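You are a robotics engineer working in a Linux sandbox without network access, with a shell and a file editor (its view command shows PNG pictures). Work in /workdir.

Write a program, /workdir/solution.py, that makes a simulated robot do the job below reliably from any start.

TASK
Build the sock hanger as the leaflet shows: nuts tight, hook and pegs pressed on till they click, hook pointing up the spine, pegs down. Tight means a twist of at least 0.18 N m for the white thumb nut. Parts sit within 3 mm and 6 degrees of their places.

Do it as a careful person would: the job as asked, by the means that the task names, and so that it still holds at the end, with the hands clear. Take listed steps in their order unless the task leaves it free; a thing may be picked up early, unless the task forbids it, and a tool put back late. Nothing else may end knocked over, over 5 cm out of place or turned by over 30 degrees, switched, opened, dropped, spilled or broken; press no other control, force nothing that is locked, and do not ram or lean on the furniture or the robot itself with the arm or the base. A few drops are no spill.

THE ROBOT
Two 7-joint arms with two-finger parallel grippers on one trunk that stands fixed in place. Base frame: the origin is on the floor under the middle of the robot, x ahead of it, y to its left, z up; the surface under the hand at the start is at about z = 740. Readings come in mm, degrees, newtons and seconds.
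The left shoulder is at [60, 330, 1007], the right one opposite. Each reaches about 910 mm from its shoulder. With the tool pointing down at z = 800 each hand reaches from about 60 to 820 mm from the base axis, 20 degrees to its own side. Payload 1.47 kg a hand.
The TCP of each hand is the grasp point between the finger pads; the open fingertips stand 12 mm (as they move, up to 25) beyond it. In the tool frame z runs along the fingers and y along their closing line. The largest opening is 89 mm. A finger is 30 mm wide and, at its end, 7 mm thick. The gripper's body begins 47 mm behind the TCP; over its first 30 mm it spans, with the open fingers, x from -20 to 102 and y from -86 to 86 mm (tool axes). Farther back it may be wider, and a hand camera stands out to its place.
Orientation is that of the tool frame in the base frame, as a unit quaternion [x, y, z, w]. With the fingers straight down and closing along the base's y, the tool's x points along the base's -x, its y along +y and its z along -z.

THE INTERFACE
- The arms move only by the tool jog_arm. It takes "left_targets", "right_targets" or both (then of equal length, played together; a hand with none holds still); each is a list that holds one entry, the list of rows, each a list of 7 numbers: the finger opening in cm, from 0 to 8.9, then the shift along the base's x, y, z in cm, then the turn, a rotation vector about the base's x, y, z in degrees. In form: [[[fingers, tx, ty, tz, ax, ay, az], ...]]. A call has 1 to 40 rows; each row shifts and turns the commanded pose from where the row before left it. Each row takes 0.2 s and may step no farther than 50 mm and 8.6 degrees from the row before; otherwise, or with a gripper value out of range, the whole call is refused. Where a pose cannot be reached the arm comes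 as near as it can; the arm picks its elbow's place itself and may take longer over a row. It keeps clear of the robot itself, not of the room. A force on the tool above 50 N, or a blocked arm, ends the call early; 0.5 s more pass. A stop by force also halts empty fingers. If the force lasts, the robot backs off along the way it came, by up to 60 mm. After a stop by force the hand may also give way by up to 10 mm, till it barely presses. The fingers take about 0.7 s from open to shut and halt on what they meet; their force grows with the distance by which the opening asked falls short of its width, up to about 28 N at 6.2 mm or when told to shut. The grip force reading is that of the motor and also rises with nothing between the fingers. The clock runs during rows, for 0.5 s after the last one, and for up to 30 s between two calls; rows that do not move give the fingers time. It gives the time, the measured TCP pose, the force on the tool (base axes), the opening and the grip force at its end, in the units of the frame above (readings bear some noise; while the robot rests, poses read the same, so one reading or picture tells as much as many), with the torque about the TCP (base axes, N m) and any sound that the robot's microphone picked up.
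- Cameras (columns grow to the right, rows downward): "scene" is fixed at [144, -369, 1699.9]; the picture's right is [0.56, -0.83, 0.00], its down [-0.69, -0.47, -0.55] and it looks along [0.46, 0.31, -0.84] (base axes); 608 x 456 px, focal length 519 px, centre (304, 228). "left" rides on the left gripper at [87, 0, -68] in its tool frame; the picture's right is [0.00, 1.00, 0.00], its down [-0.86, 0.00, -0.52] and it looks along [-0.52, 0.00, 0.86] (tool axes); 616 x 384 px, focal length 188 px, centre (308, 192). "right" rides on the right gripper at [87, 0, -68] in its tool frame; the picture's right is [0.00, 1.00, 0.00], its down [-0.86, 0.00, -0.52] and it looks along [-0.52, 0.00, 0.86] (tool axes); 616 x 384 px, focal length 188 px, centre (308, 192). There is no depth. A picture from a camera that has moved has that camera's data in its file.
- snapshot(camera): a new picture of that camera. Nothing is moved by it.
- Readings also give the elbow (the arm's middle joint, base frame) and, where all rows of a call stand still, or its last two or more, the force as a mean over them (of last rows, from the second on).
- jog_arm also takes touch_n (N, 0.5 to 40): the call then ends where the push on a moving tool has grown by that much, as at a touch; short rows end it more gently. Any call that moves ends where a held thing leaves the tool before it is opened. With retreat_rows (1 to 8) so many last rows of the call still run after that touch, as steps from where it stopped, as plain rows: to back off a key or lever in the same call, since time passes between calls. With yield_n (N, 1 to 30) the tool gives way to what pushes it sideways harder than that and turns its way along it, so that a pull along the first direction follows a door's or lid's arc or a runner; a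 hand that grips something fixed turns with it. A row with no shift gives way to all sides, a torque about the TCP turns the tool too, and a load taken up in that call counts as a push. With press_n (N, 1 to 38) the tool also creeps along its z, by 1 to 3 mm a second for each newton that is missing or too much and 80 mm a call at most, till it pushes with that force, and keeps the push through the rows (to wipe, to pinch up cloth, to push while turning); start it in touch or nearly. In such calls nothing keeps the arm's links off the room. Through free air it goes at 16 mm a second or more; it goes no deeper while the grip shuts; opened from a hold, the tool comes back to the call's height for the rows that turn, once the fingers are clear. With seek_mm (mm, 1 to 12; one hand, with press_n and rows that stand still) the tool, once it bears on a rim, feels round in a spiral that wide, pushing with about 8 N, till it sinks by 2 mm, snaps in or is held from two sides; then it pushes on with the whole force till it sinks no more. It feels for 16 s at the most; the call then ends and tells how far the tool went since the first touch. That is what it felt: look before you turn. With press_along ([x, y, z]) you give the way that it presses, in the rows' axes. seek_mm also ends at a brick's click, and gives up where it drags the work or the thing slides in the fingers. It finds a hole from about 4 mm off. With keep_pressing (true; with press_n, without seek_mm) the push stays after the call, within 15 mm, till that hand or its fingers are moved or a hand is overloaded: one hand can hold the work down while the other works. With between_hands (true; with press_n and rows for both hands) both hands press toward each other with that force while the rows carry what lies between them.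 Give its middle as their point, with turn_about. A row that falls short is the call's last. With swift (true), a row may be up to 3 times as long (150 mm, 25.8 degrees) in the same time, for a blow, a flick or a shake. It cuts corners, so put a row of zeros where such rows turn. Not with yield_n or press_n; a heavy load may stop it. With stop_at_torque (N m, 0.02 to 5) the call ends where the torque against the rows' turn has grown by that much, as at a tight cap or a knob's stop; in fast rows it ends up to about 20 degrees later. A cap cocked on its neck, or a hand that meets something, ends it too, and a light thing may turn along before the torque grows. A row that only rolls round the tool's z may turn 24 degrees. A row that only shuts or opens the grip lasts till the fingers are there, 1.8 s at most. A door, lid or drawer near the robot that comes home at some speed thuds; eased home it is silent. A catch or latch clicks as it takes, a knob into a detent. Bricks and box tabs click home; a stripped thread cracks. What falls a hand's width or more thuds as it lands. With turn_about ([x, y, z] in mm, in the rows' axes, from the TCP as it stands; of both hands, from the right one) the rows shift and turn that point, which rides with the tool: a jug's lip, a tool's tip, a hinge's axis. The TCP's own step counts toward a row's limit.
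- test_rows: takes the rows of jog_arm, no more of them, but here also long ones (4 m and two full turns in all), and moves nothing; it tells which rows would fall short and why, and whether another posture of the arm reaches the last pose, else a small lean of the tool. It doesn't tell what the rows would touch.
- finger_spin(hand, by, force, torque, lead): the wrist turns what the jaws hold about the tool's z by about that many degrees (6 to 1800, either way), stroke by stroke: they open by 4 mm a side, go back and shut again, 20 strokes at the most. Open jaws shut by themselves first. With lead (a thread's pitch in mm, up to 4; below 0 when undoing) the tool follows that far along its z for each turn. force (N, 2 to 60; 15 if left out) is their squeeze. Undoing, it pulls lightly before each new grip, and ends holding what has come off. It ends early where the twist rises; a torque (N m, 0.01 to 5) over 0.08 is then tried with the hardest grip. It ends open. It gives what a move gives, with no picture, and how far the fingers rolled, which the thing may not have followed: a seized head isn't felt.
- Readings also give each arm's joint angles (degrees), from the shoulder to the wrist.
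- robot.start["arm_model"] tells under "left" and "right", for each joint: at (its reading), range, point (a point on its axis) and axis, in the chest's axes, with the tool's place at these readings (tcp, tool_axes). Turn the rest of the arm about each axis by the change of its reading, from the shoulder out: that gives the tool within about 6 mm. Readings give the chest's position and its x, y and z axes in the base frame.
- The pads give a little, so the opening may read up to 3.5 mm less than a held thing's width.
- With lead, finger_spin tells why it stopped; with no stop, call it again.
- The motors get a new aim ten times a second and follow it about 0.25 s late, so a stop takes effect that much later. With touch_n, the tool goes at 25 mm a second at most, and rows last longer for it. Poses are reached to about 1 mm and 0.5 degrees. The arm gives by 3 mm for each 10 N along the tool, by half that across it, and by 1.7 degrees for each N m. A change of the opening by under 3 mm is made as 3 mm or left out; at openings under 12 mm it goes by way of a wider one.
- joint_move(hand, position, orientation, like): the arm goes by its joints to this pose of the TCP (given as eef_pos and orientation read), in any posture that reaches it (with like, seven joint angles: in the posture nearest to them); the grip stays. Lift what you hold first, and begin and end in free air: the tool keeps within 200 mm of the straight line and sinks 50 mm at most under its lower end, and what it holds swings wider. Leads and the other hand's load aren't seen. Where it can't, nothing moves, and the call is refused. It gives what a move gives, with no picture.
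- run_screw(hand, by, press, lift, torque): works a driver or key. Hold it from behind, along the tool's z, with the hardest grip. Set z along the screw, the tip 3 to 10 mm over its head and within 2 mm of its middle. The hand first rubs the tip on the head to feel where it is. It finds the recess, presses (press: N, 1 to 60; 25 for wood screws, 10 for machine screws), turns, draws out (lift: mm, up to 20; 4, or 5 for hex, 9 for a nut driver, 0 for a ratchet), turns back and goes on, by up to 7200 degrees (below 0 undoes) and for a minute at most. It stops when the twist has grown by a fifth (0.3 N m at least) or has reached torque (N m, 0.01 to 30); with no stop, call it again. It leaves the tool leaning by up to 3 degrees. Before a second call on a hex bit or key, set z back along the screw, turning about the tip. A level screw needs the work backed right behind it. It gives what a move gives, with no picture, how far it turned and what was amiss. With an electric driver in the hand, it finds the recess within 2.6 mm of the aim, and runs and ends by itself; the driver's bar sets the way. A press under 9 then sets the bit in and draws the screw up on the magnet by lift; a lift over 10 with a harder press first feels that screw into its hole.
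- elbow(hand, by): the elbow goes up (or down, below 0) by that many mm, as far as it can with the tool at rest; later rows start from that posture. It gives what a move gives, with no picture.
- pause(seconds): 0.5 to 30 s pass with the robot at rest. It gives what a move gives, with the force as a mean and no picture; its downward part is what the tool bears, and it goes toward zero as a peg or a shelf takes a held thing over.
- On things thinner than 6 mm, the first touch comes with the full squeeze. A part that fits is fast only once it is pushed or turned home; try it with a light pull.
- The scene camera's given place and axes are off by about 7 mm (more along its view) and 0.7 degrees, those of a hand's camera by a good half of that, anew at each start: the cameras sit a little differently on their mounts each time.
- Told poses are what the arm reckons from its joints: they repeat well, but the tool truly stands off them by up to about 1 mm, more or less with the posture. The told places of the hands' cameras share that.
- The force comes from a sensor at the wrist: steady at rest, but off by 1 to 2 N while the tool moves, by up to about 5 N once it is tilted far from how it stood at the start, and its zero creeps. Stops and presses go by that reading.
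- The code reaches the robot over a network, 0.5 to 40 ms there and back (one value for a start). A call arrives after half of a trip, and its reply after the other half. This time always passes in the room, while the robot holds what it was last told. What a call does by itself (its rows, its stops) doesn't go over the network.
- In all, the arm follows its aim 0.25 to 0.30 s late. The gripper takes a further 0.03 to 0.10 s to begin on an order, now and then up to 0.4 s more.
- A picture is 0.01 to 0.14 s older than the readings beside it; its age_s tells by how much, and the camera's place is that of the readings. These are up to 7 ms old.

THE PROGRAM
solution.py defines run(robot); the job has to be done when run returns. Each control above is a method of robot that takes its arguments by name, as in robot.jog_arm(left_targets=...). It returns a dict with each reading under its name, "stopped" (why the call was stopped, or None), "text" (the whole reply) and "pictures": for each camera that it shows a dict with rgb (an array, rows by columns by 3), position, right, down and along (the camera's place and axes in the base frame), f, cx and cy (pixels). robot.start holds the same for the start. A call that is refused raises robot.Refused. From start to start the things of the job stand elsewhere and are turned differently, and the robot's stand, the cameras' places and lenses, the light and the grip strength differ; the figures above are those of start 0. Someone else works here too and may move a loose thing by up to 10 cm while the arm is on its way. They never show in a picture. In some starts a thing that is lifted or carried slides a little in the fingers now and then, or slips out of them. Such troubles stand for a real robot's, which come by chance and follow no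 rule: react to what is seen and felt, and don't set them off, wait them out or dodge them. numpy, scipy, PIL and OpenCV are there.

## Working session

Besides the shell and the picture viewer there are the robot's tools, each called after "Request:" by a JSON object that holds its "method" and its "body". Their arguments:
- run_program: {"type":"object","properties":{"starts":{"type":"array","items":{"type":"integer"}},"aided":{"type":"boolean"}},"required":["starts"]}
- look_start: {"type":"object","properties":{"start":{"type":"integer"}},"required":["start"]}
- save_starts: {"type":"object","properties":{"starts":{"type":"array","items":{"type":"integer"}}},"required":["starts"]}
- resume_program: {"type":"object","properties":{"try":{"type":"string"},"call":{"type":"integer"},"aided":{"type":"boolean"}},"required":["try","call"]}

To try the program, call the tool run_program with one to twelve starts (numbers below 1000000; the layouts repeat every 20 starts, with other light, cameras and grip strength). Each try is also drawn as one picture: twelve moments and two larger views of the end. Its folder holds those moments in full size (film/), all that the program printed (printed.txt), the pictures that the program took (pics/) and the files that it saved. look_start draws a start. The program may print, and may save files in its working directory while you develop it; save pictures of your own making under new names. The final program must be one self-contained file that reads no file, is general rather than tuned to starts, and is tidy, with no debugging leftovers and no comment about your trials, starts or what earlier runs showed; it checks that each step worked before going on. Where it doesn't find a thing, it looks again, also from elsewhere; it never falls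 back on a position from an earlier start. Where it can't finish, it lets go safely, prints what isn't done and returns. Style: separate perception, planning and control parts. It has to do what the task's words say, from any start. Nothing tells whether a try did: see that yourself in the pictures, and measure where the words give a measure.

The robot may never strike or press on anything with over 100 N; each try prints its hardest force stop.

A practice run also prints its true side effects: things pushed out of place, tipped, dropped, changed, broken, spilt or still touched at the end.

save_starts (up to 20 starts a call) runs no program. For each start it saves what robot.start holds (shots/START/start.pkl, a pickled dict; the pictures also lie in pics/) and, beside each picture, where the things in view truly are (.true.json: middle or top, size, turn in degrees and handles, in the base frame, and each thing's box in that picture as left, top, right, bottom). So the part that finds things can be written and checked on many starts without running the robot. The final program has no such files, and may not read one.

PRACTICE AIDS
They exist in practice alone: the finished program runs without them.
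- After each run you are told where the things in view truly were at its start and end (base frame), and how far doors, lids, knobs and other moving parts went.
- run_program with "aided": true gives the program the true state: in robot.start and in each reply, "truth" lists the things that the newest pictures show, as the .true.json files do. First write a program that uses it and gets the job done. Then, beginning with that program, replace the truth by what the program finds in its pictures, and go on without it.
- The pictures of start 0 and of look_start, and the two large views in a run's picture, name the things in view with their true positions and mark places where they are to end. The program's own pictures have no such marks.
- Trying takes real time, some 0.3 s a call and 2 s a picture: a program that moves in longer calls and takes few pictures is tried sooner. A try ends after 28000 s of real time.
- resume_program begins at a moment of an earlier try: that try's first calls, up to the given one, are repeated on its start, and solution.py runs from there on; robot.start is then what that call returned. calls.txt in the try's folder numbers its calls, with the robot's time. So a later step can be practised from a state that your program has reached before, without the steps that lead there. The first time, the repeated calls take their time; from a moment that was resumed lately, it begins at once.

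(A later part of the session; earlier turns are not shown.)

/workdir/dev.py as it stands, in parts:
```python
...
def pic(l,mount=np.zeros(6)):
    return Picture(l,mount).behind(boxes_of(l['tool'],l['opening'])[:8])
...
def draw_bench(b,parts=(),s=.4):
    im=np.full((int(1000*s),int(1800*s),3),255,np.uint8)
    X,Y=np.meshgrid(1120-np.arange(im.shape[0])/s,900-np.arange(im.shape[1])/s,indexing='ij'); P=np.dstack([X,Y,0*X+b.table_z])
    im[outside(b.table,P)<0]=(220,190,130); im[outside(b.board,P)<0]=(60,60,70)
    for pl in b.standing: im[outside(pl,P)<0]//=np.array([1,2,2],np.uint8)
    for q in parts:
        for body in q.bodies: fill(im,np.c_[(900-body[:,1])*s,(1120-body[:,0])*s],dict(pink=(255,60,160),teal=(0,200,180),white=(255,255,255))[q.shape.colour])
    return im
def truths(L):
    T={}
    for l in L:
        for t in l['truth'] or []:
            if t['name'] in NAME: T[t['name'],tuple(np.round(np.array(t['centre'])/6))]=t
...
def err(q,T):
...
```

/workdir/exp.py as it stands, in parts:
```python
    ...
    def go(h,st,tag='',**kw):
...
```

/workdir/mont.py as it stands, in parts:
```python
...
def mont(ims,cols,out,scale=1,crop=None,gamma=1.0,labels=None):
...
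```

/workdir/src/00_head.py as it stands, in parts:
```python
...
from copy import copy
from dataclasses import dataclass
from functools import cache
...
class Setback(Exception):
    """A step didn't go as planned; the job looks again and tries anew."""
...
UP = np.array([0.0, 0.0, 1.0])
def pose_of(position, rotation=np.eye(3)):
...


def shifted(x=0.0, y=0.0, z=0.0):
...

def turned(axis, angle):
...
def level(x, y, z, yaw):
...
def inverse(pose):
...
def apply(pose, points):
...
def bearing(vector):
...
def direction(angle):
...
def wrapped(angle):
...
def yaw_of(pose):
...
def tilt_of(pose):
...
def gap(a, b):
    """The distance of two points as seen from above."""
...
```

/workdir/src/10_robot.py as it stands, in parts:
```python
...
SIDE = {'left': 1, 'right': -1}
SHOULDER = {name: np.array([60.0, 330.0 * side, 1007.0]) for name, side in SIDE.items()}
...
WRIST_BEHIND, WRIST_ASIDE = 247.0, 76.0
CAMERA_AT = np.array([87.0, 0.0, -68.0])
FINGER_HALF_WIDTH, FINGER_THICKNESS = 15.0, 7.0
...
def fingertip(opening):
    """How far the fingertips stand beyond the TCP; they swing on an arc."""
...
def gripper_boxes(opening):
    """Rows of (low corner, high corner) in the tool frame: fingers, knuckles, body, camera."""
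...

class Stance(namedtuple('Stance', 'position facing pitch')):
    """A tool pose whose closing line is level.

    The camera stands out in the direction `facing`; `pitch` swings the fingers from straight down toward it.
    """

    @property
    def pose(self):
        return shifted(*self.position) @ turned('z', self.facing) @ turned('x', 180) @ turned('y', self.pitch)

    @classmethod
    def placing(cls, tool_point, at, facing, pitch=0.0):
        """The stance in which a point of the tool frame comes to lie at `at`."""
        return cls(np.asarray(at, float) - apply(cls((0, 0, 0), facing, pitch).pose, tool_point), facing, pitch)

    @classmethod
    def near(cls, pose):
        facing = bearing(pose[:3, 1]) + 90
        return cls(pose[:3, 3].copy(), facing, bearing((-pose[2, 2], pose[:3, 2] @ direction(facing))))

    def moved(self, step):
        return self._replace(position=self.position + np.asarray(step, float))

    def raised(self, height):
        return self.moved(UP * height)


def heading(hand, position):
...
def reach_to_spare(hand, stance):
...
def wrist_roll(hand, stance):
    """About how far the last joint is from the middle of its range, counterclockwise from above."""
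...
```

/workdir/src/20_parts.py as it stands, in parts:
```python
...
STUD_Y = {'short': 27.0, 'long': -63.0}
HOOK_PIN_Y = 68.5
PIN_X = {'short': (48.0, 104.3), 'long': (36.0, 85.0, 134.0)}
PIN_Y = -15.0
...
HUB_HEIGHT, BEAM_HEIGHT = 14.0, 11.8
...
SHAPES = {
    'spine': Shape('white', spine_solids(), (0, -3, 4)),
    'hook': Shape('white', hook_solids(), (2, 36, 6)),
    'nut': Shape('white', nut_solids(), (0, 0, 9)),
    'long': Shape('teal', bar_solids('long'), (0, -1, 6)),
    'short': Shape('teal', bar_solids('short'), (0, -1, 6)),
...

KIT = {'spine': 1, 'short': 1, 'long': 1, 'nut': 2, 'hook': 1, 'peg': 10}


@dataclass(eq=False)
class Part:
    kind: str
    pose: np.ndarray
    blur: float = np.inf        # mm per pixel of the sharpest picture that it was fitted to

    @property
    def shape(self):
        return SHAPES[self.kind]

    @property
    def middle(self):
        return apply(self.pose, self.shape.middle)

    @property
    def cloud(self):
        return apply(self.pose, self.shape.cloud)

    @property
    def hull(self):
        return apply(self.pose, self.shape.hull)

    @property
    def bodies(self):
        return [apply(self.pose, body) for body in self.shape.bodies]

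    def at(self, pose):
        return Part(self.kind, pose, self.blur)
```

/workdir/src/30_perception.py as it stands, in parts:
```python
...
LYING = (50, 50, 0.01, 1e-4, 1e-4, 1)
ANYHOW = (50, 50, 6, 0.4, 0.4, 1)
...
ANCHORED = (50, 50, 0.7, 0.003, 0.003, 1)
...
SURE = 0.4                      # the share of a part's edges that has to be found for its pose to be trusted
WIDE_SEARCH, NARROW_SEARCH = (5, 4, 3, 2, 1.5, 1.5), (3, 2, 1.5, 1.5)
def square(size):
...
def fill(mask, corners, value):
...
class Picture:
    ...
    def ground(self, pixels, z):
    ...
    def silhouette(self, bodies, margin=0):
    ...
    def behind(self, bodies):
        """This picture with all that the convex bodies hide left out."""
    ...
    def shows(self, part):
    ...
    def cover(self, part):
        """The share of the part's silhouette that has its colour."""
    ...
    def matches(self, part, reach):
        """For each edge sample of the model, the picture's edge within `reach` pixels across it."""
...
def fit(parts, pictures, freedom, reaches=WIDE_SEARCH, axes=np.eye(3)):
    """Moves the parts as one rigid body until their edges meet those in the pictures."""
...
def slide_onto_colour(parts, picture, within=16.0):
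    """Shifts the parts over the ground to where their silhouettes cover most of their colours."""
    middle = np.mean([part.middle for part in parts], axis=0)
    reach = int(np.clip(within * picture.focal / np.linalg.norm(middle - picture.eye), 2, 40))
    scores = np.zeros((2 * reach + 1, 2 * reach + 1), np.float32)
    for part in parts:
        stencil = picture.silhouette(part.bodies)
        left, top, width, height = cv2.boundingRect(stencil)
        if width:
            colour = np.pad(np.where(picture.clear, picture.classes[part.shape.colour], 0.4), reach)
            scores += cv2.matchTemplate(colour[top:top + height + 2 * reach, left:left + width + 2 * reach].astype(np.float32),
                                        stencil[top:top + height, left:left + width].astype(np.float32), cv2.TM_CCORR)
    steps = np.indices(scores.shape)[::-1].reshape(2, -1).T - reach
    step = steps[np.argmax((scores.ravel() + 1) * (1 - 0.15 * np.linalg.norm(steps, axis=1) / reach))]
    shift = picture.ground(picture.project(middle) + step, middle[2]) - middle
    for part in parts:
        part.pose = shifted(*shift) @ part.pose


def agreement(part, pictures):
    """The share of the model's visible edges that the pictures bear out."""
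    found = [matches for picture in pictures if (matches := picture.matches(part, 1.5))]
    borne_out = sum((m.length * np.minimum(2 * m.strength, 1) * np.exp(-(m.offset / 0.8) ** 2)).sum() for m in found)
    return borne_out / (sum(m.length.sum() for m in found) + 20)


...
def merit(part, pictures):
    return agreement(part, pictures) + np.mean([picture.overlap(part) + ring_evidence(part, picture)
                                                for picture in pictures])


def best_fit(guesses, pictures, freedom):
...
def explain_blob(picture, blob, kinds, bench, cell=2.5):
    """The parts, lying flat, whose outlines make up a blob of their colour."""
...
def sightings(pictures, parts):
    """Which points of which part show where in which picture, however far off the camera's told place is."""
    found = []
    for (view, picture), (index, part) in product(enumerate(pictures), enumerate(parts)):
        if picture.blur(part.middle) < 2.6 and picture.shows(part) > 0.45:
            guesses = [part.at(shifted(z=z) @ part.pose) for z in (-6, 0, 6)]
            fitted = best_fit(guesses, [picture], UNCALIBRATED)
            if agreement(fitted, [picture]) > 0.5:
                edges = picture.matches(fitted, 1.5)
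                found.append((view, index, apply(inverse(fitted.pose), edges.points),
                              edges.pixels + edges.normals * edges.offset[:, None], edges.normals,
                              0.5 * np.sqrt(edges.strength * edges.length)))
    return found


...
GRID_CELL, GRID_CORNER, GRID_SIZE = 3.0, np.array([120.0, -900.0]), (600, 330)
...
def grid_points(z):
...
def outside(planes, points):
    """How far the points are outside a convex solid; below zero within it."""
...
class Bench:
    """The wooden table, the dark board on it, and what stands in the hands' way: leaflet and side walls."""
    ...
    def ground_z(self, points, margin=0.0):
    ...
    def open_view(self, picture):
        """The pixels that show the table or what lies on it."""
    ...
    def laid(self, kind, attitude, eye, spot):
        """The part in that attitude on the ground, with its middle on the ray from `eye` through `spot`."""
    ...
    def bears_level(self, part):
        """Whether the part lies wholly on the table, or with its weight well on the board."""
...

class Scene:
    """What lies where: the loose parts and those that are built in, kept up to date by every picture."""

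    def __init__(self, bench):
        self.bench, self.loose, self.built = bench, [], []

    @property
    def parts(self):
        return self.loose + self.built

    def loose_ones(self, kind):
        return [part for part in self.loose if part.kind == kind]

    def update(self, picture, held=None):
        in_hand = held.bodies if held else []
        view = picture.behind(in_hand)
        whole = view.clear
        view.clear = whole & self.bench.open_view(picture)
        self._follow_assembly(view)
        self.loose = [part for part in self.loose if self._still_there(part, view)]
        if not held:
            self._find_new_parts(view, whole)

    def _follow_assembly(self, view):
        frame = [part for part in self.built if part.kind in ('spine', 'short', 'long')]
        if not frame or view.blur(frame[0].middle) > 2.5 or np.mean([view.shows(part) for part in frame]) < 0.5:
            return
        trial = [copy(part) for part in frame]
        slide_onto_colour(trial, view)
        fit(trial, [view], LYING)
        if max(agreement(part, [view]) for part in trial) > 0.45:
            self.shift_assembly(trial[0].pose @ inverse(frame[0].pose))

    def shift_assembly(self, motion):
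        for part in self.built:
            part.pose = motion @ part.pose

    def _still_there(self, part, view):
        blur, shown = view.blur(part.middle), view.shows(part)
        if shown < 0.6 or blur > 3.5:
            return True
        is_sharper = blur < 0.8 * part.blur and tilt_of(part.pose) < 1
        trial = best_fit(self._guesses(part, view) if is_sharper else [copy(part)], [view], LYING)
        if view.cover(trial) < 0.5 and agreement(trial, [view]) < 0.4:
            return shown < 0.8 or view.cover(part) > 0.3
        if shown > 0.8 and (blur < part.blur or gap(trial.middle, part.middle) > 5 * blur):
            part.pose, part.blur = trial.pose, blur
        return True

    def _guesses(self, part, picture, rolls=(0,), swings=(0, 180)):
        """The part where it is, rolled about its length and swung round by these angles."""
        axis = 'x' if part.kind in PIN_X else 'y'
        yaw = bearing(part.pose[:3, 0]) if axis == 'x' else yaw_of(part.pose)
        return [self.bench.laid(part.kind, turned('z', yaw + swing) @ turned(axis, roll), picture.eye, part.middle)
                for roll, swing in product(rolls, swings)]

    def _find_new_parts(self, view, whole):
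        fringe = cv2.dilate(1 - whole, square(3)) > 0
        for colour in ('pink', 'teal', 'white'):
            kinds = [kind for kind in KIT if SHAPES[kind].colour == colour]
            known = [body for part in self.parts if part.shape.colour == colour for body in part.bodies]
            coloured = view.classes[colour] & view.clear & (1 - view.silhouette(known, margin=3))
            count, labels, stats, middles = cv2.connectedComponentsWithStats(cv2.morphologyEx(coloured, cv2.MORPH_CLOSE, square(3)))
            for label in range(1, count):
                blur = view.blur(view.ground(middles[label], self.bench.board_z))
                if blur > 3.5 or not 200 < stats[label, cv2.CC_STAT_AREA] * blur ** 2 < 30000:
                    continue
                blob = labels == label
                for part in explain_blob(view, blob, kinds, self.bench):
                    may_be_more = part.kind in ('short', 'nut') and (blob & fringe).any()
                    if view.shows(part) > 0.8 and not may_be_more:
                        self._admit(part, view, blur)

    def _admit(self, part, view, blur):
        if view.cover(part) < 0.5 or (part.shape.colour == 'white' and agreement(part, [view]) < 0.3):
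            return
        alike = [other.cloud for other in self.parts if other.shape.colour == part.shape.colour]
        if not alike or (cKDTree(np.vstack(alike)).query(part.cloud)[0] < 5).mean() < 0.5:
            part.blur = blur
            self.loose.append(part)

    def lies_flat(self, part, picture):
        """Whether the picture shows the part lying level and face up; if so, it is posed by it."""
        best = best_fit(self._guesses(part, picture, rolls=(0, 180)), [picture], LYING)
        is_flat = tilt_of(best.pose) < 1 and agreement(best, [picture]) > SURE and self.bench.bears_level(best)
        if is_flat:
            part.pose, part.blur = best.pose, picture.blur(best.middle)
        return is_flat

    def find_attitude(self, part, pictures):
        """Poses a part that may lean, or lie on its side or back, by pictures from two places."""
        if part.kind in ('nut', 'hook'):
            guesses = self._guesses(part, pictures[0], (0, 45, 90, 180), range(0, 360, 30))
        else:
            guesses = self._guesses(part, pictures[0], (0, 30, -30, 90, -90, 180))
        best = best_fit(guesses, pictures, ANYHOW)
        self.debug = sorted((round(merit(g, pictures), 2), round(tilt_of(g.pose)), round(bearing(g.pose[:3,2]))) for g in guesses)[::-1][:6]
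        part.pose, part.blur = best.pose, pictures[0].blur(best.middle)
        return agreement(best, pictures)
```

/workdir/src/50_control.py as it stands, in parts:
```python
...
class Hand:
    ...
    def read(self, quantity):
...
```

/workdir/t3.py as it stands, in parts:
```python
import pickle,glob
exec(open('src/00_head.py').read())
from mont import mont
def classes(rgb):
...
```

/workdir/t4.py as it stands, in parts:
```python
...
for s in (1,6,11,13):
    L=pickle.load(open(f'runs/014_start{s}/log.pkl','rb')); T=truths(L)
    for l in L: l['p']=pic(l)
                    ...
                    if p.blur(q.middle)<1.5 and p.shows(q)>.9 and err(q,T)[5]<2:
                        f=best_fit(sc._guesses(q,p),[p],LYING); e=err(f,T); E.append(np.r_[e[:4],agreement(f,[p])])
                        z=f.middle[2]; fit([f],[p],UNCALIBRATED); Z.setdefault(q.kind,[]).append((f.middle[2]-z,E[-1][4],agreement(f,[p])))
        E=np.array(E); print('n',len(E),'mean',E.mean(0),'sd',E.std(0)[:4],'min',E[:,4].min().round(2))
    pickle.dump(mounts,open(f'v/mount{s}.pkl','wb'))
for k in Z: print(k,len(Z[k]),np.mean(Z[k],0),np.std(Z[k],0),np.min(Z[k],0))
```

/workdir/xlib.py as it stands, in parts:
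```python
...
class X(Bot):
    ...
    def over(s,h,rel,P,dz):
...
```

View /workdir/v/a.png

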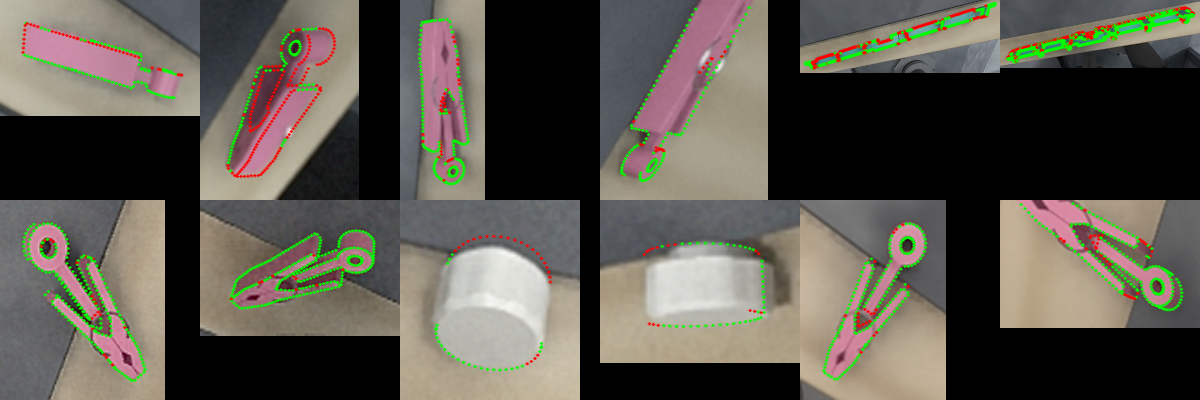

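```bash
cd /workdir; python3 - <<'E'
s=open('src/10_robot.py').read()
s=s.replace("CAMERA_AT = np.array([87.0, 0.0, -68.0])","CAMERA = pose_of((87, 0, -68), np.array([(0, 1, 0), (-0.856, 0, -0.517), (-0.517, 0, 0.856)]).T)")
s=s.replace('''class Stance(''','''def corners_of(box):
    return np.array(list(product(*box.T)))


@cache
def gripper_skin(opening):
    """Points on the edges of the gripper's boxes, in the tool frame."""
    points = []
    for low, high in gripper_boxes(opening):
        for axis in range(3):
            ticks = [(a, b) for a, b in zip(low, high)]
            ticks[axis] = np.linspace(low[axis], high[axis], 2 + int((high[axis] - low[axis]) / 14))
            points += product(*ticks)
    return np.unique(points, axis=0)


class Stance(''')
s+='''

def can_take(hand, stance, spare=8.0):
    """Whether the arm reaches the stance and stays clear of its own joints' limits and of the other arm."""
    wrist = apply(stance.pose, (0, 0, -WRIST_BEHIND))
    return (reach_to_spare(hand, stance) > spare and gap(wrist, SHOULDER[hand]) > 200
            and abs(wrist_roll(hand, stance)) < 150 - 1.2 * abs(stance.pitch) and stance.position[1] * SIDE[hand] > -200)
'''
open('src/10_robot.py','w').write(s)

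s=open('src/20_parts.py').read()
s=s.replace('''that it was fitted to
''','''that it was fitted to
    examined: bool = False      # whether a close look has told which way up and round it lies
''').replace("return Part(self.kind, pose, self.blur)","return replace(self, pose=pose)")
s=s.replace('''@dataclass(eq=False)''','''Seat = namedtuple('Seat', 'name kind parent place')

LEAFLET = [Seat('spine', 'spine', None, np.eye(4)),
           *(Seat(f'{bar} bar', bar, 'spine', shifted(y=y)) for bar, y in STUD_Y.items()),
           *(Seat(f'nut of the {bar} bar', 'nut', 'spine', shifted(y=y, z=HUB_HEIGHT)) for bar, y in STUD_Y.items()),
           Seat('hook', 'hook', 'spine', shifted(y=HOOK_PIN_Y)),
           *(Seat(f'peg {number} of the {bar} bar', 'peg', f'{bar} bar', shifted(x, PIN_Y)) for bar in PIN_X
             for number, x in enumerate(sorted(side * x for x in PIN_X[bar] for side in (-1, 1)), 1))]


@dataclass(eq=False)''')
open('src/20_parts.py','w').write(s)
s=open('src/00_head.py').read()
s=s.replace("import dataclass","import dataclass, replace")
open('src/00_head.py','w').write(s)

s=open('src/30_perception.py').read()
a=s.index("class Scene:")
s=s[:a]+'''class Scene:
    """What lies where: the loose parts and those that are built in, kept up to date by every picture."""

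    def __init__(self, bench):
        self.bench, self.loose, self.built = bench, [], {}

    @property
    def parts(self):
        return self.loose + list(self.built.values())

    @property
    def frame(self):
        return [part for part in self.built.values() if part.kind == 'spine' or part.kind in PIN_X]

    def loose_ones(self, kind):
        return [part for part in self.loose if part.kind == kind]

    def update(self, picture, held=None):
        view = picture.behind(held.bodies if held else [])
        whole = view.clear
        view.clear = whole & self.bench.open_view(picture)
        self._follow_assembly(view)
        self.loose = [part for part in self.loose if self._still_there(part, view)]
        if not held:
            self._find_new_parts(view, whole)

    def _follow_assembly(self, view):
        frame = self.frame
        if not frame or view.blur(frame[0].middle) > 3 or np.mean([view.shows(part) for part in frame]) < 0.5:
            return
        for within in (8, 150):
            for swing in (0,) if within == 8 else (0, 10, -10, 20, -20, 30, -30, 45, -45):
                motion = frame[0].pose @ turned('z', swing) @ inverse(frame[0].pose)
                trial = [part.at(motion @ part.pose) for part in frame]
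                slide_onto_colour(trial, view, within)
                fit(trial, [view], LYING)
                if agreement(trial, [view]) > SURE and view.cover(trial[-1]) > 0.5:
                    if within > 8 or view.blur(frame[0].middle) < 1.8:
                        self._move_assembly(trial[0].pose @ inverse(frame[0].pose))
                    return

    def _move_assembly(self, motion):
        for part in self.built.values():
            part.pose = motion @ part.pose

    def measure(self, part, picture, held=None):
        """A close fit of one built part, which only the picture itself is to be compared with; None if it isn't there."""
        above = [other for other in self.built.values() if other is not part and other.middle[2] > part.pose[2, 3]
                 and other.kind != 'spine' and other.shape.colour != part.shape.colour or other.kind == 'nut']
        view = picture.behind([body for other in above + ([held] if held else []) for body in other.bodies])
        measured = copy(part)
        fit([measured], [view], ANCHORED, NARROW_SEARCH)
        return measured if agreement([measured], [view]) > SURE else None

    def _still_there(self, part, view):
        blur, shown = view.blur(part.middle), view.shows(part)
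        if shown < 0.6 or blur > 3.5:
            return True
        may_flip = not part.examined and blur < 0.8 * part.blur
        trial = best_fit(self._guesses(part, view) if may_flip else [copy(part)], [view], LYING)
        has_moved = gap(trial.middle, part.middle) > 2 + 3 * blur
        if view.cover(trial) < 0.5 and agreement([trial], [view]) < SURE:
            return shown < 0.8 or view.cover(part) > 0.3
        if shown > 0.8 and (blur < part.blur or has_moved):
            part.pose, part.blur, part.examined = trial.pose, blur, part.examined and not has_moved
        return True

    def _guesses(self, part, picture, rolls=(0,), swings=(0, 180)):
        """The part where it is, rolled about its length and swung round by these angles."""
        axis = 'x' if part.kind in PIN_X else 'y'
        yaw = bearing(part.pose[:3, 0]) if axis == 'x' else yaw_of(part.pose)
        return [self.bench.laid(part.kind, turned('z', yaw + swing) @ turned(axis, roll), picture.eye, part.middle)
                for roll, swing in product(rolls, swings)]

    def _find_new_parts(self, view, whole):
        fringe = cv2.dilate(1 - whole, square(3)) > 0
        for colour in ('pink', 'teal', 'white'):
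            kinds = [kind for kind in SHAPES if SHAPES[kind].colour == colour and not self._is_used_up(kind)]
            known = [body for part in self.parts if part.shape.colour == colour for body in part.bodies]
            fresh = view.classes[colour] & view.clear & (1 - view.silhouette(known, margin=3))
            count, labels, stats, middles = cv2.connectedComponentsWithStats(cv2.morphologyEx(fresh, cv2.MORPH_CLOSE, square(3)))
            for label in range(1, count if kinds else 0):
                blur = view.blur(view.ground(middles[label], self.bench.board_z))
                if blur > 3.5 or not 200 < stats[label, cv2.CC_STAT_AREA] * blur ** 2 < 30000:
                    continue
                blob = labels == label
                for part in explain_blob(view, blob, kinds, self.bench):
                    may_be_more = part.kind in ('short', 'nut') and (blob & fringe).any()
                    if view.shows(part) > 0.8 and not may_be_more:
                        self._admit(part, view, blur)

    def _is_used_up(self, kind):
        return all(seat.name in self.built for seat in LEAFLET if seat.kind == kind)

    def _admit(self, part, view, blur):
        if view.cover(part) < 0.5 or (part.shape.colour == 'white' and agreement([part], [view]) < 0.3):
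            return
        alike = [other.cloud for other in self.parts if other.shape.colour == part.shape.colour]
        if not alike or (cKDTree(np.vstack(alike)).query(part.cloud)[0] < 5).mean() < 0.5:
            part.blur = blur
            self.loose.append(part)

    def lies_flat(self, part, picture):
        """Whether the picture shows the part lying level and face up; if so, it is posed by it."""
        best = best_fit(self._guesses(part, picture, rolls=(0, 180)), [picture], LYING)
        is_flat = tilt_of(best.pose) < 1 and agreement([best], [picture]) > SURE and self.bench.bears_level(best)
        if is_flat:
            part.pose, part.blur, part.examined = best.pose, picture.blur(best.middle), True
        return is_flat

    def find_attitude(self, part, pictures):
        """Poses a part that may lean, or lie on its side or back, by pictures from two places."""
        if part.kind in ('nut', 'hook'):
            guesses = self._guesses(part, pictures[0], (0, 45, 90, 180), range(0, 360, 30))
        else:
            guesses = self._guesses(part, pictures[0], (0, 30, -30, 90, -90, 180))
        best = best_fit(guesses, pictures, ANYHOW)
        guesses.sort(key=lambda guess: -merit(guess, pictures))
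        for guess in guesses[:5]:
            fit([guess], pictures, ANYHOW)
        best = max(guesses[:5], key=lambda guess: merit(guess, pictures))
        flat = best_fit(self._guesses(best, pictures[0]), pictures, LYING)
        if self.bench.bears_level(flat) and merit(flat, pictures) > merit(best, pictures) - (0.2 if tilt_of(best.pose) < 25 else 0):
            best = flat
        self.debug = sorted((round(merit(g, pictures), 2), round(tilt_of(g.pose)), round(bearing(g.pose[:3,2]))) for g in guesses)[::-1][:6]
        part.pose, part.blur, part.examined = best.pose, pictures[0].blur(best.middle), True
        return merit(best, pictures) > 0.9
'''
s=s.replace('''def agreement(part, pictures):
    """The share of the model's visible edges that the pictures bear out."""
    found = [matches for picture in pictures if (matches := picture.matches(part, 1.5))]''','''def agreement(parts, pictures):
    """The share of the models' visible edges that the pictures bear out."""
    found = [matches for part, picture in product(parts, pictures) if (matches := picture.matches(part, 1.5))]''')
s=s.replace("return agreement(part, pictures) + np.mean","return agreement([part], pictures) + np.mean").replace("agreement(fitted, [picture])","agreement([fitted], [picture])")
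s=s.replace("np.linalg.norm(middle - picture.eye), 2, 40))","np.linalg.norm(middle - picture.eye), 2, 200))")
s=s.replace("        best = best_fit(guesses, pictures, ANYHOW)\n        guesses.sort","        best_fit(guesses, pictures, ANYHOW)\n        guesses.sort")
open('src/30_perception.py','w').write(s)
s=open('src/20_parts.py').read()
s=s.replace("KIT = {'spine': 1, 'short': 1, 'long': 1, 'nut': 2, 'hook': 1, 'peg': 10}\n\n\n","")
open('src/20_parts.py','w').write(s)
E
cat > src/40_planning.py <<'E'


# ======================================================================================================
# Planning
# ======================================================================================================

HEADROOM = 46.0         # hands and what they carry travel this far above the board
ELBOW_ROOM = 20.0       # parts lie this far apart, so that a finger fits between them
X, Y, Z = np.eye(3)

# A grip: the point between the pads, their closing line, the part's width there, how far the tips reach below.
# Each kind's first grip is the one that it is built in with; the others serve to move it or to turn it over.
Grip = namedtuple('Grip', 'point across width below')
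Hold = namedtuple('Hold', 'hand grip stance opening held cost')


def bar_grips(kind):
    between_tabs = np.mean(PIN_X[kind][:2])
    return [Grip((0, 0, 11), Y, 18, 3), Grip((0, 0, 7), Z, 14, 5),
            *(Grip((side * between_tabs, 0, 7), Y, 12, 4) for side in (-1, 1)),
            *(Grip((side * PIN_X[kind][0], -16, 1.2), X, 12, 5) for side in (-1, 1))]


GRIPS = {
    'spine': [Grip((0, -18, 3), X, 22, 2.2), *(Grip((0, y, 5), X, 22, 3.5) for y in STUD_Y.values()),
              Grip((0, STUD_Y['short'], 20), Y, 8, 6)],
    'short': bar_grips('short'),
    'long': bar_grips('long'),
    'nut': [*(Grip((0, 0, 10), direction(angle), 27, 5) for angle in range(0, 180, 15)), Grip((0, 0, 9), Z, 18, 6)],
    'hook': [Grip((0, 0, 11), X, 18, 5), Grip((0, 47.7, 5), X, 55.3, 3.5)],
    'peg': [Grip((0, -13, 5.5), X, 19, 4), Grip((0, -26, 6), Y, 64.3, 6), Grip((0, -44, 5.5), X, 12, 4),
            Grip((0, -30, 5.5), Z, 11.2, 6)],
}
# The tool's pitch, and where across the pads the part is held: when the tool leans, at their lower corner.
POSTURES = ((0, 0), (0, -9), (0, 9), (15, -8), (-15, 8), (30, -10), (42, -10))


def hand_points(stance, opening, held=None):
    """Points on the gripper and on what it holds, the latter given in the tool frame."""
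    points = gripper_skin(round(opening))
    return apply(stance.pose, np.vstack([points, held.cloud[::5], held.hull]) if held else points)


def clearance(stance, opening, points):
    """The least distance of the points from the gripper."""
    if not len(points):
        return np.inf
    local, boxes = apply(inverse(stance.pose), points)[:, None], gripper_boxes(opening)
    return np.linalg.norm(np.maximum(np.maximum(boxes[:, 0] - local, local - boxes[:, 1]), 0), axis=2).min()


def clouds_near(scene, spot, but):
    near = [part.cloud for part in scene.parts if part is not but and gap(part.middle, spot) < part.shape.radius + 130]
    return np.vstack(near + [np.zeros((0, 3))])


def is_feasible(scene, hand, stance, opening, held=None):
    return (can_take(hand, stance) and can_take(hand, stance.raised(HEADROOM), spare=0)
            and scene.bench.room(hand_points(stance, opening, held)) > 10)


def holds(scene, part, grips, postures):
    """All ways for either hand to take the part with these grips, clear of everything else."""
    found, others = [], clouds_near(scene, part.middle, but=part)
    for grip, swing, (pitch, aside) in product(grips, (90, -90), postures):
        across, point = part.pose[:3, :3] @ grip.across, apply(part.pose, grip.point)
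        if abs(across[2]) > 0.6:
            continue
        sin, cos = np.sin(np.radians(pitch)), np.cos(np.radians(pitch))
        opening = min(grip.width + 13 + 6 * abs(across[2]), 88)
        tip = max(fingertip(grip.width), fingertip(opening))
        depth = (grip.below - FINGER_HALF_WIDTH * abs(sin) - aside * sin) / cos
        stance = Stance.placing((aside, 0, tip - depth), point, wrapped(bearing(across) + swing), pitch)
        skin = np.vstack([hand_points(stance, width) for width in (opening, grip.width)])
        stance = stance.raised(max(0, (scene.bench.ground_z(skin, margin=3) + 0.6 - skin[:, 2]).max()))
        hands = [hand for hand in SIDE if is_feasible(scene, hand, stance, opening)]
        if not hands:
            continue

        local = apply(inverse(stance.pose), part.cloud)
        bite = local[(np.abs(local[:, 0]) < FINGER_HALF_WIDTH) & (np.abs(local[:, 1]) < opening / 2)
                     & (local[:, 2] < fingertip(grip.width) - 1.5), 1]
        room = min(clearance(stance, opening, others), clearance(stance, grip.width, others),
                   clearance(stance, opening, part.cloud) + 2)
        if not len(bite) or np.ptp(bite) < grip.width * np.hypot(*across[:2]) - 2.2 or room < 2.5:
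            continue

        levelling = Rotation.align_vectors([direction(bearing(across))], [across])[0].as_matrix()
        held = part.at(inverse(stance.pose) @ pose_of(point, levelling) @ shifted(*-point) @ part.pose)
        cost = (abs(pitch) / 15 + abs(aside) / 18 + 3 * abs(across[2]) + max(0, 6 - room) / 2
                + gap(point, apply(part.pose, part.shape.weight_at)) / 40)
        for hand in hands:
            strain = max(0, abs(wrist_roll(hand, stance)) - 110) / 30 + max(0, 30 - reach_to_spare(hand, stance)) / 20
            found.append(Hold(hand, grip, stance, opening, held, cost + strain + max(0, -SIDE[hand] * point[1]) / 150))
    return found


def seat_pose(scene, seat, site):
    """Where the seat's part is to end; `site` stands in for the spine until that is in place."""
    if seat.parent is None:
        return site
    if seat.parent in scene.built:
        return scene.built[seat.parent].pose @ seat.place
    return seat_pose(scene, next(other for other in LEAFLET if other.name == seat.parent), site) @ seat.place


def stance_for(held, pose, hand):
    """The upright stance that brings the held part to the pose; a nut may have any yaw."""
    facing = heading(hand, pose[:3, 3]) if held.kind == 'nut' else Stance.near(pose @ inverse(held.pose)).facing
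    return Stance.placing(held.pose[:3, 3], pose[:3, 3], facing)


def fitting_holds(scene, part, pose):
    """The holds with which the part can go straight to that pose."""
    if tilt_of(part.pose) > 3:
        return []
    found = holds(scene, part, GRIPS[part.kind][:-1 if part.kind == 'nut' else 1], POSTURES[:1])
    if part.kind in ('peg', 'hook'):        # the eye has to face the camera
        found = [hold for hold in found if hold.held.pose[0, 1] > 0]
    return [hold._replace(cost=hold.cost + max(0, abs(wrist_roll(hold.hand, goal)) - 110) / 30) for hold in found
            if is_feasible(scene, hold.hand, goal := stance_for(hold.held, pose, hold.hand), hold.opening, hold.held)]


def release_pitch(hold):
    """The pitch at which the held part is as upright as the hand can make it, and the tilt that then remains."""
    up = hold.held.pose[:3, 2]
    if abs(up[1]) > 0.7:
        return hold.stance.pitch, 90.0
    upright = bearing((-up[2], up[0]))
    pitch = float(np.clip(upright, -25, 60))
    return pitch, abs(upright - pitch)


def moving_holds(scene, part):
    """The holds with which the part can be laid elsewhere; those that turn it face up cost least."""
    found, tilt = [], tilt_of(part.pose)
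    for hold in holds(scene, part, GRIPS[part.kind], POSTURES):
        pitch, left = release_pitch(hold)
        if left < 40 or left < tilt - 45 or abs(left - tilt) < 15:
            points = hand_points(hold.stance._replace(pitch=pitch), hold.grip.width, hold.held)
            drop = apply(hold.stance._replace(pitch=pitch).pose, hold.held.hull)[:, 2].min() - points[:, 2].min()
            found.append(hold._replace(cost=hold.cost + left / 10 + drop / 3 + hold.grip.width / 100))
    return found


def free_ground(scene, part, site):
    """A map of how much room a part laid there would have; the edge of the board leaves none."""
    bench, taken = scene.bench, np.zeros(GRID_SIZE, np.uint8)
    seated = [Part(seat.kind, seat_pose(scene, seat, site)) for seat in LEAFLET]
    for other in seated + [other for other in scene.parts if other is not part]:
        fill(taken, (other.hull[:, :2] - GRID_CORNER) / GRID_CELL, 1)
    cells = grid_points(bench.table_z)
    off_board = outside(bench.board, cells)
    standing = np.min([outside(planes, cells) for planes in bench.standing], axis=0)
    on_table = np.minimum(np.minimum(off_board - 5, -outside(bench.table, cells) - 20), standing - 80)
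    support = np.where(off_board < 0, ELBOW_ROOM - 6 - off_board, on_table)
    return np.minimum(GRID_CELL * cv2.distanceTransform(1 - taken, cv2.DIST_L2, 5), support)


def resting_place(scene, part, hold, site, goal):
    """The stance in which the hand lays the part down, handy for taking it on to `goal`; None if there is none."""
    bench, room, (pitch, left) = scene.bench, free_ground(scene, part, site), release_pitch(hold)
    spots = grid_points(bench.board_z)[::5, ::5][room[::5, ::5] > 12]
    next_hands = [hand for hand in SIDE if gap(goal, SHOULDER[hand]) < 700] or list(SIDE)
    awkward = np.min([np.abs(np.linalg.norm((spots - SHOULDER[hand])[:, :2], axis=1) - 510)
                      + np.maximum(0, -SIDE[hand] * spots[:, 1]) / 2 for hand in next_hands], axis=0)
    spot_cost = (np.linalg.norm(spots - goal, axis=1) / 300 + np.linalg.norm(spots - part.middle, axis=1) / 600
                 + np.maximum(0, awkward - 140) / 15 + 2 * (outside(bench.board, spots) > 0))
    ranked = []
    for facing in range(-180, 180, 15):
        lying = hold.held.at(Stance((0, 0, 0), facing, pitch).pose @ hold.held.pose)
        outline = np.unique(((lying.cloud - lying.middle)[:, :2] / 6).round(), axis=0) * 6
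        cells = ((spots[:, None, :2] + outline - GRID_CORNER) / GRID_CELL).round().astype(int)
        ease = room[cells[..., 1].clip(0, GRID_SIZE[0] - 1), cells[..., 0].clip(0, GRID_SIZE[1] - 1)].min(1)
        askew = abs(wrapped(bearing(lying.pose[:3, 1 if left < 40 else 2]) - bench.ahead))
        cost = (spot_cost + np.maximum(0, 35 - ease) / 10 + 5 * (ease < ELBOW_ROOM) + max(0, askew - 45) / 25
                + abs(wrapped(facing - hold.stance.facing)) / 360)
        ranked += [(cost[i], facing, spots[i]) for i in np.flatnonzero(ease > 12)]
    for _, facing, spot in sorted(ranked, key=lambda entry: entry[0]):
        stance = Stance.placing(hold.held.middle, spot, facing, pitch)
        if can_take(hold.hand, stance):
            stance = stance.raised(bench.ground_z(spot) - hand_points(stance, hold.grip.width, hold.held)[:, 2].min())
            if (is_feasible(scene, hold.hand, stance, hold.opening, hold.held)
                    and clearance(stance, hold.opening, clouds_near(scene, spot, but=part)) > 6):
                return stance
    return None


def in_the_way(scene, kind, pose):
    """The loose parts that lie where a part of this kind is to go."""
    place = cKDTree(apply(pose, SHAPES[kind].cloud)[:, :2])
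    return [part for part in scene.loose if place.query(part.cloud[:, :2])[0].min() < ELBOW_ROOM - 3]


def site_cost(scene, site):
    """How ill a pose of the spine suits the job: all seats have to be on the board and within reach."""
    unbuilt = Scene(scene.bench)
    seated = [Part(seat.kind, seat_pose(unbuilt, seat, site)) for seat in LEAFLET]
    cost = abs(wrapped(bearing(site[:3, 1]) - scene.bench.ahead)) / 10
    for part in seated:
        overhang = outside(scene.bench.board, part.hull).max()
        spans = {hand: gap(part.pose[:3, 3], SHOULDER[hand]) + max(0, -SIDE[hand] * part.pose[1, 3] - 150) * 4
                 for hand in SIDE}
        if overhang > 12 or min(spans.values()) > 700:
            return np.inf
        nearby = [other.middle[1] for other in scene.loose_ones(part.kind)] or [0]
        handy = spans['left' if np.median(nearby) > 0 else 'right']
        cost += max(0, overhang + 4) / 20 + min(max(0, handy - 670) / 40, 1)
    return cost


def choose_site(scene):
    """The pose of the spine, hook away from the robot, at which the fewest parts have to be cleared away."""
    bench, order = scene.bench, [seat.kind for seat in LEAFLET]
    unbuilt = Scene(bench)
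    plan = [cKDTree(apply(seat_pose(unbuilt, seat, np.eye(4)), SHAPES[seat.kind].cloud)[:, :2]) for seat in LEAFLET]
    ranked = []
    for x, y in product(range(380, 700, 8), range(-120, 121, 12)):
        site = level(x, y, bench.board_z, bench.ahead - 90)
        if (cost := site_cost(scene, site)) < np.inf:
            for part in scene.loose:
                local = apply(inverse(site), part.cloud[::6])[:, :2]
                earlier = plan[:order.index(part.kind)]
                if np.abs(local).min(0).max() < 180 and any(seat.query(local)[0].min() < ELBOW_ROOM for seat in earlier):
                    cost += 2 if part.kind in PIN_X else 1
            ranked.append((cost + x / 200 + abs(y) / 200, x, y))
    if not ranked:
        raise Setback('the board has no place within reach to build on')
    return level(*min(ranked)[1:], bench.board_z, bench.ahead - 90)


def viewpoint(scene, target, hands, merit_of=lambda eye: 0.0):
    """The hand and stance for a close picture of the target; `merit_of` may favour some places of the camera."""
    ranked = []
    eyes = [target + direction(angle) * out + UP * up for out, up in ((20, 135), (20, 175), (60, 200), (110, 135), (120, 200))
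            for angle in range(0, 360, 30)]
    for hand, eye, swing, pitch in product(hands, eyes, (0, 45, -45, 90, -90), (0, 15, 30, 40)):
        blur = np.sum((eye - target) ** 2) / (eye - target)[2] / 188
        ranked.append((blur + pitch / 200 + abs(swing) / 400 + gap(eye, SHOULDER[hand]) / 1000 - merit_of(eye),
                       hand, eye, heading(hand, target) + swing, pitch))
    for _, hand, eye, facing, pitch in sorted(ranked, key=lambda entry: entry[0]):
        stance = Stance.placing(CAMERA[:3, 3], eye, facing, pitch)
        right, down, ahead = apply(inverse(stance.pose @ CAMERA), target)
        if abs(right) < 1.1 * ahead and -0.65 * ahead < down < -0.1 * ahead and can_take(hand, stance):
            points = hand_points(stance, 0)
            if points[:, 2].min() > scene.bench.board_z + HEADROOM - 6 and scene.bench.room(points) > 15:
                return hand, stance
    raise Setback('no camera gets near enough')


def between(hand, start, goal):
    """Stances along a straight move, rolling the way round that the wrist allows."""
    swing = heading(hand, goal.position) - heading(hand, start.position)
    turn = wrist_roll(hand, goal) - wrist_roll(hand, start) + swing
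    count = 2 + int(max(gap(start.position, goal.position) / 30, abs(turn) / 12, abs(goal.pitch - start.pitch) / 12))
    return [Stance(start.position + share * (goal.position - start.position), start.facing + share * turn,
                   start.pitch + share * (goal.pitch - start.pitch)) for share in np.linspace(0, 1, count)]


def route(scene, hand, start, goal, opening, held=None):
    """Stances that lead up from the start, over everything, round leaflet and walls, and down to the goal."""
    floor = scene.bench.board_z + HEADROOM

    def lifted(stance):
        return stance.raised(max(0, floor - hand_points(stance, opening, held)[:, 2].min()))

    first, last = lifted(start), lifted(goal)
    ways = [[]]
    for back, inward in ((0, 0), (70, 0), (140, 0), (70, 100), (140, 200)):
        near_start, near_goal = (stance.moved((-back, -np.clip(stance.position[1], -inward, inward), 0))
                                 for stance in (first, last))
        for spot in (near_goal.position, near_start.position, (near_start.position + near_goal.position) / 2):
            ways.append([lifted(first._replace(position=spot)), lifted(last._replace(position=spot))])
    best = None
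    for way in ways:
        stops = [first, *way, last]
        steps = [step for a, b in zip(stops, stops[1:]) for step in between(hand, a, b)]
        swept = np.vstack([hand_points(step, opening, held) for step in steps])
        room = min(scene.bench.room(swept), 15) + min(0, *(reach_to_spare(hand, step) + 10 for step in steps))
        if best is None or room > best[0] + 2:
            best = room, [stop.raised(max(0, floor - 8 - swept[:, 2].min())) for stop in stops]
        if room > 9:
            break
    if best[0] < -5:
        raise Setback('there is no free way')
    return best[1] + [goal]
E
sed -i 's/agreement(f,\[p\])/agreement([f],[p])/g' t4.py
cat > t6.py <<'E'
from dev import *
import sys
out=[]
for s in (1,6,11,13):
    L=pickle.load(open(f'runs/014_start{s}/log.pkl','rb')); T=truths(L); M=pickle.load(open(f'v/mount{s}.pkl','rb'))
    for l in L: l['p']=pic(l,M[l['hand']])
    P=[l['p'] for l in L if l['tag']=='survey']
    b=Bench(P,750.); sc=Scene(b)
    for p in P: sc.update(p)
    for q in sc.loose:
        if err(q,T)[5]>2:
            V=sorted([l for l in L if l['p'].shows(q)>.85],key=lambda l:l['p'].blur(q.middle))
            A=V[0]; B=next(l for l in V if np.linalg.norm(l['p'].eye-A['p'].eye)>50)
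            print('  odd',q.kind,sc.find_attitude(q,[A['p'],B['p']]),err(q,T).round(1),[tuple(map(float,d)) for d in sc.debug[:3]])
    t=time.time(); site=choose_site(sc); print(s,'site',site[:2,3],round(site_cost(sc,site),1),round(time.time()-t,1)); t=time.time()
    out.append(draw_bench(b,sc.loose,s=.34)); log=[]
    for seat in LEAFLET:
        for it in range(8):
            pose=seat_pose(sc,seat,site); block=in_the_way(sc,seat.kind,pose) if seat.kind!='nut' else []
            mine=[q for q in block if q.kind==seat.kind] or sorted(sc.loose_ones(seat.kind),key=lambda q:gap(q.middle,pose[:3,3]))
            others=[q for q in block if q is not mine[0]]; q=(others or mine)[0]
            H=[] if others else fitting_holds(sc,q,pose)
            if H:
                h=min(H,key=lambda h:h.cost); r=route(sc,h.hand,h.stance,stance_for(h.held,pose,h.hand),h.grip.width,h.held)
                log.append(f'{seat.kind[:2]}:{h.hand[0]}'+('*' if len(r)>3 else '')); q.pose=pose; sc.loose.remove(q); sc.built[seat.name]=q; break
            H=sorted(moving_holds(sc,q),key=lambda h:h.cost)
            if not H: print('   NO HOLD',q.kind,q.middle); sc.loose.remove(q); break
            h=H[0]; st=resting_place(sc,q,h,site,pose[:3,3] if not others else q.middle)
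            r=route(sc,h.hand,h.stance,st,h.grip.width,h.held)
            new=q.at(st.pose@h.held.pose)
            print('   relay',q.kind,'blk' if others else '',q.middle.round(),round(tilt_of(q.pose)),h.hand,'grip',[g is h.grip for g in GRIPS[q.kind]].index(True),'f',round(h.stance.facing),'p',h.stance.pitch,round(h.cost,1),'->',new.middle.round(),st.facing,round(st.pitch),round(tilt_of(new.pose)),len(r))
            yaw=bearing(new.pose[:3,0]) if q.kind in PIN_X else yaw_of(new.pose)
            q.pose=b.laid(q.kind,turned('z',yaw),new.middle+UP*1000,new.middle).pose if tilt_of(new.pose)<45 else new.pose
        if seat.name=='hook': out.append(draw_bench(b,sc.parts,s=.34))
    print('  ',' '.join(log),round(time.time()-t,1))
mont(out,2,'v/a.png',scale=.9)
E
python3 t6.py
```

```text
  odd peg True [ -0.9  -0.5  -2.3 -89.8  83.8  90. ] [(1.36, 84.0, -165.0), (1.28, 98.0, 12.0), (1.15, 92.0, -164.0)]
  odd peg True [ 1.3 -0.3 -1.2 -3.9 28.6 31. ] [(1.67, 29.0, -92.0), (1.67, 28.0, -92.0), (1.11, 175.0, -65.0)]
1 site [556.  12.] 0.2 0.3
   relay peg blk [556. -15. 756.] 0 right grip 2 f -16 p 0 0.5 -> [ 600. -180.  756.] 150 0 0 3
   relay peg blk [ 566. -100.  756.] 0 right grip 2 f 2 p 0 0.5 -> [ 465. -195.  756.] 150 0 0 3
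   relay hook blk [467.  97. 758.] 0 left grip 1 f 29 p 0 0.8 -> [540. 210. 758.] 135 0 0 3
   relay peg blk [475. -36. 756.] 0 right grip 2 f 0 p 0 0.5 -> [660.  90. 756.] 15 0 0 3
   relay peg  [ 389. -145.  746.] 84 left grip 1 f -164 p 0 4.9 -> [465. 210. 759.] -90 60 24 3
   relay peg  [734. -74. 746.] 0 right grip 1 f 4 p 30 3.3 -> [660. -90. 756.] 45 30 0 3
   relay peg  [ 502. -286.  746.] 0 right grip 2 f 33 p 0 0.5 -> [ 480. -180.  756.] 165 0 0 3
   relay peg  [ 656. -241.  750.] 29 right grip 1 f 103 p 0 1.4 -> [ 540. -165.  756.] -45 -25 3 3
   sp:l sh:l lo:l nu:l nu:l ho:l pe:l pe:r pe:r pe:r pe:l pe:r pe:r pe:r pe:r pe:r 1.6
  odd long True [  3.    0.8  -1.7 153.1  90.8  90. ] [(1.31, 91.0, -176.0), (0.99, 90.0, 4.0), (0.98, 4.0, 10.0)]
  odd peg True [-0.6 -0.4  0.6 -2.5 19.7 19. ] [(1.88, 20.0, -179.0), (1.53, 160.0, -2.0), (1.01, 34.0, 48.0)]
6 site [604.   0.] 1.6 0.3
   relay hook blk [553. -28. 758.] 0 right grip 1 f -11 p 0 0.8 -> [ 570. -195.  758.] 150 0 0 3
   relay peg blk [ 569. -118.  756.] 0 right grip 2 f 99 p 0 0.5 -> [ 705. -300.  756.] 15 0 0 3
   relay nut blk [545. 134. 759.] 0 left grip 4 f -29 p 0 0.3 -> [540. 195. 759.] -75 0 0 3
   relay long  [439. 253. 753.] 91 left grip 4 f 4 p 30 8.1 -> [615. 225. 764.] -120 -25 36 3
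   relay peg  [770. -60. 746.] 0 right grip 2 f 14 p 30 3.1 -> [585. 180. 756.] 120 30 0 3
   relay peg  [ 457. -119.  755.] 20 right grip 2 f -26 p 0 1.1 -> [ 615. -165.  756.] -15 -18 0 3
   relay peg  [ 616. -272.  756.] 0 right grip 2 f -1 p 0 0.5 -> [ 585. -180.  756.] -135 0 0 3
   sp:l sh:l lo:l nu:l nu:l ho:r pe:l pe:r pe:r pe:r pe:r pe:r pe:r pe:r pe:r pe:r 1.9
  odd nut True [-0.2 -1.7  1.6  0.  51.3 50. ] [(1.29, 51.0, 179.0), (1.24, 54.0, -82.0), (1.23, 60.0, -172.0)]
  odd peg True [-0.1  0.  -0.4 -0.2  8.6  8. ] [(1.8, 9.0, 169.0), (1.8, 9.0, 169.0), (1.8, 9.0, 169.0)]
11 site [572. -12.] 0.3 0.3
   relay peg blk [571. -37. 756.] 0 right grip 2 f 0 p 0 0.5 -> [ 585. -180.  756.] 0 0 0 3
   relay peg blk [ 475. -122.  756.] 0 right grip 2 f 101 p 0 0.5 -> [ 465. -195.  756.] -15 0 0 3
   relay nut  [401. 387. 754.] 51 left grip 6 f 1 p 0 3.1 -> [480. 180. 763.] 45 -25 26 3
   relay peg  [ 672. -130.  756.] 0 right grip 2 f -8 p 0 0.5 -> [ 675. -120.  756.] 135 0 0 3
   relay peg  [ 395. -121.  749.] 9 right grip 0 f 0 p 0 0.7 -> [480. 180. 756.] 0 -8 0 3
   relay peg  [750. -34. 746.] 0 right grip 2 f 77 p 15 2.6 -> [585. 165. 756.] 45 15 0 3
   relay peg  [ 688. -226.  756.] 0 right grip 2 f -1 p 0 0.5 -> [ 615. -180.  756.] -135 0 0 3
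   sp:l sh:l lo:l nu:l nu:l ho:l pe:l pe:r pe:r pe:r pe:l pe:r pe:l pe:r pe:r pe:r 1.6
13 site [604. -12.] 1.6 0.2
   relay nut blk [535.  85. 759.] 0 left grip 5 f -16 p 0 0.3 -> [525. 180. 759.] 30 0 0 3
   relay peg  [ 476. -317.  756.] 0 right grip 2 f -5 p 0 0.5 -> [ 510. -225.  756.] -135 0 0 3
   relay peg  [ 556. -449.  746.] 0 right grip 2 f -6 p 0 0.5 -> [ 585. -195.  756.] -135 0 0 3
   NO HOLD peg [ 884.77 -321.04  745.6 ]
   sp:l sh:l lo:l nu:l nu:l ho:l pe:r pe:r pe:r pe:r pe:r pe:r pe:r pe:r pe:r 1.2
```

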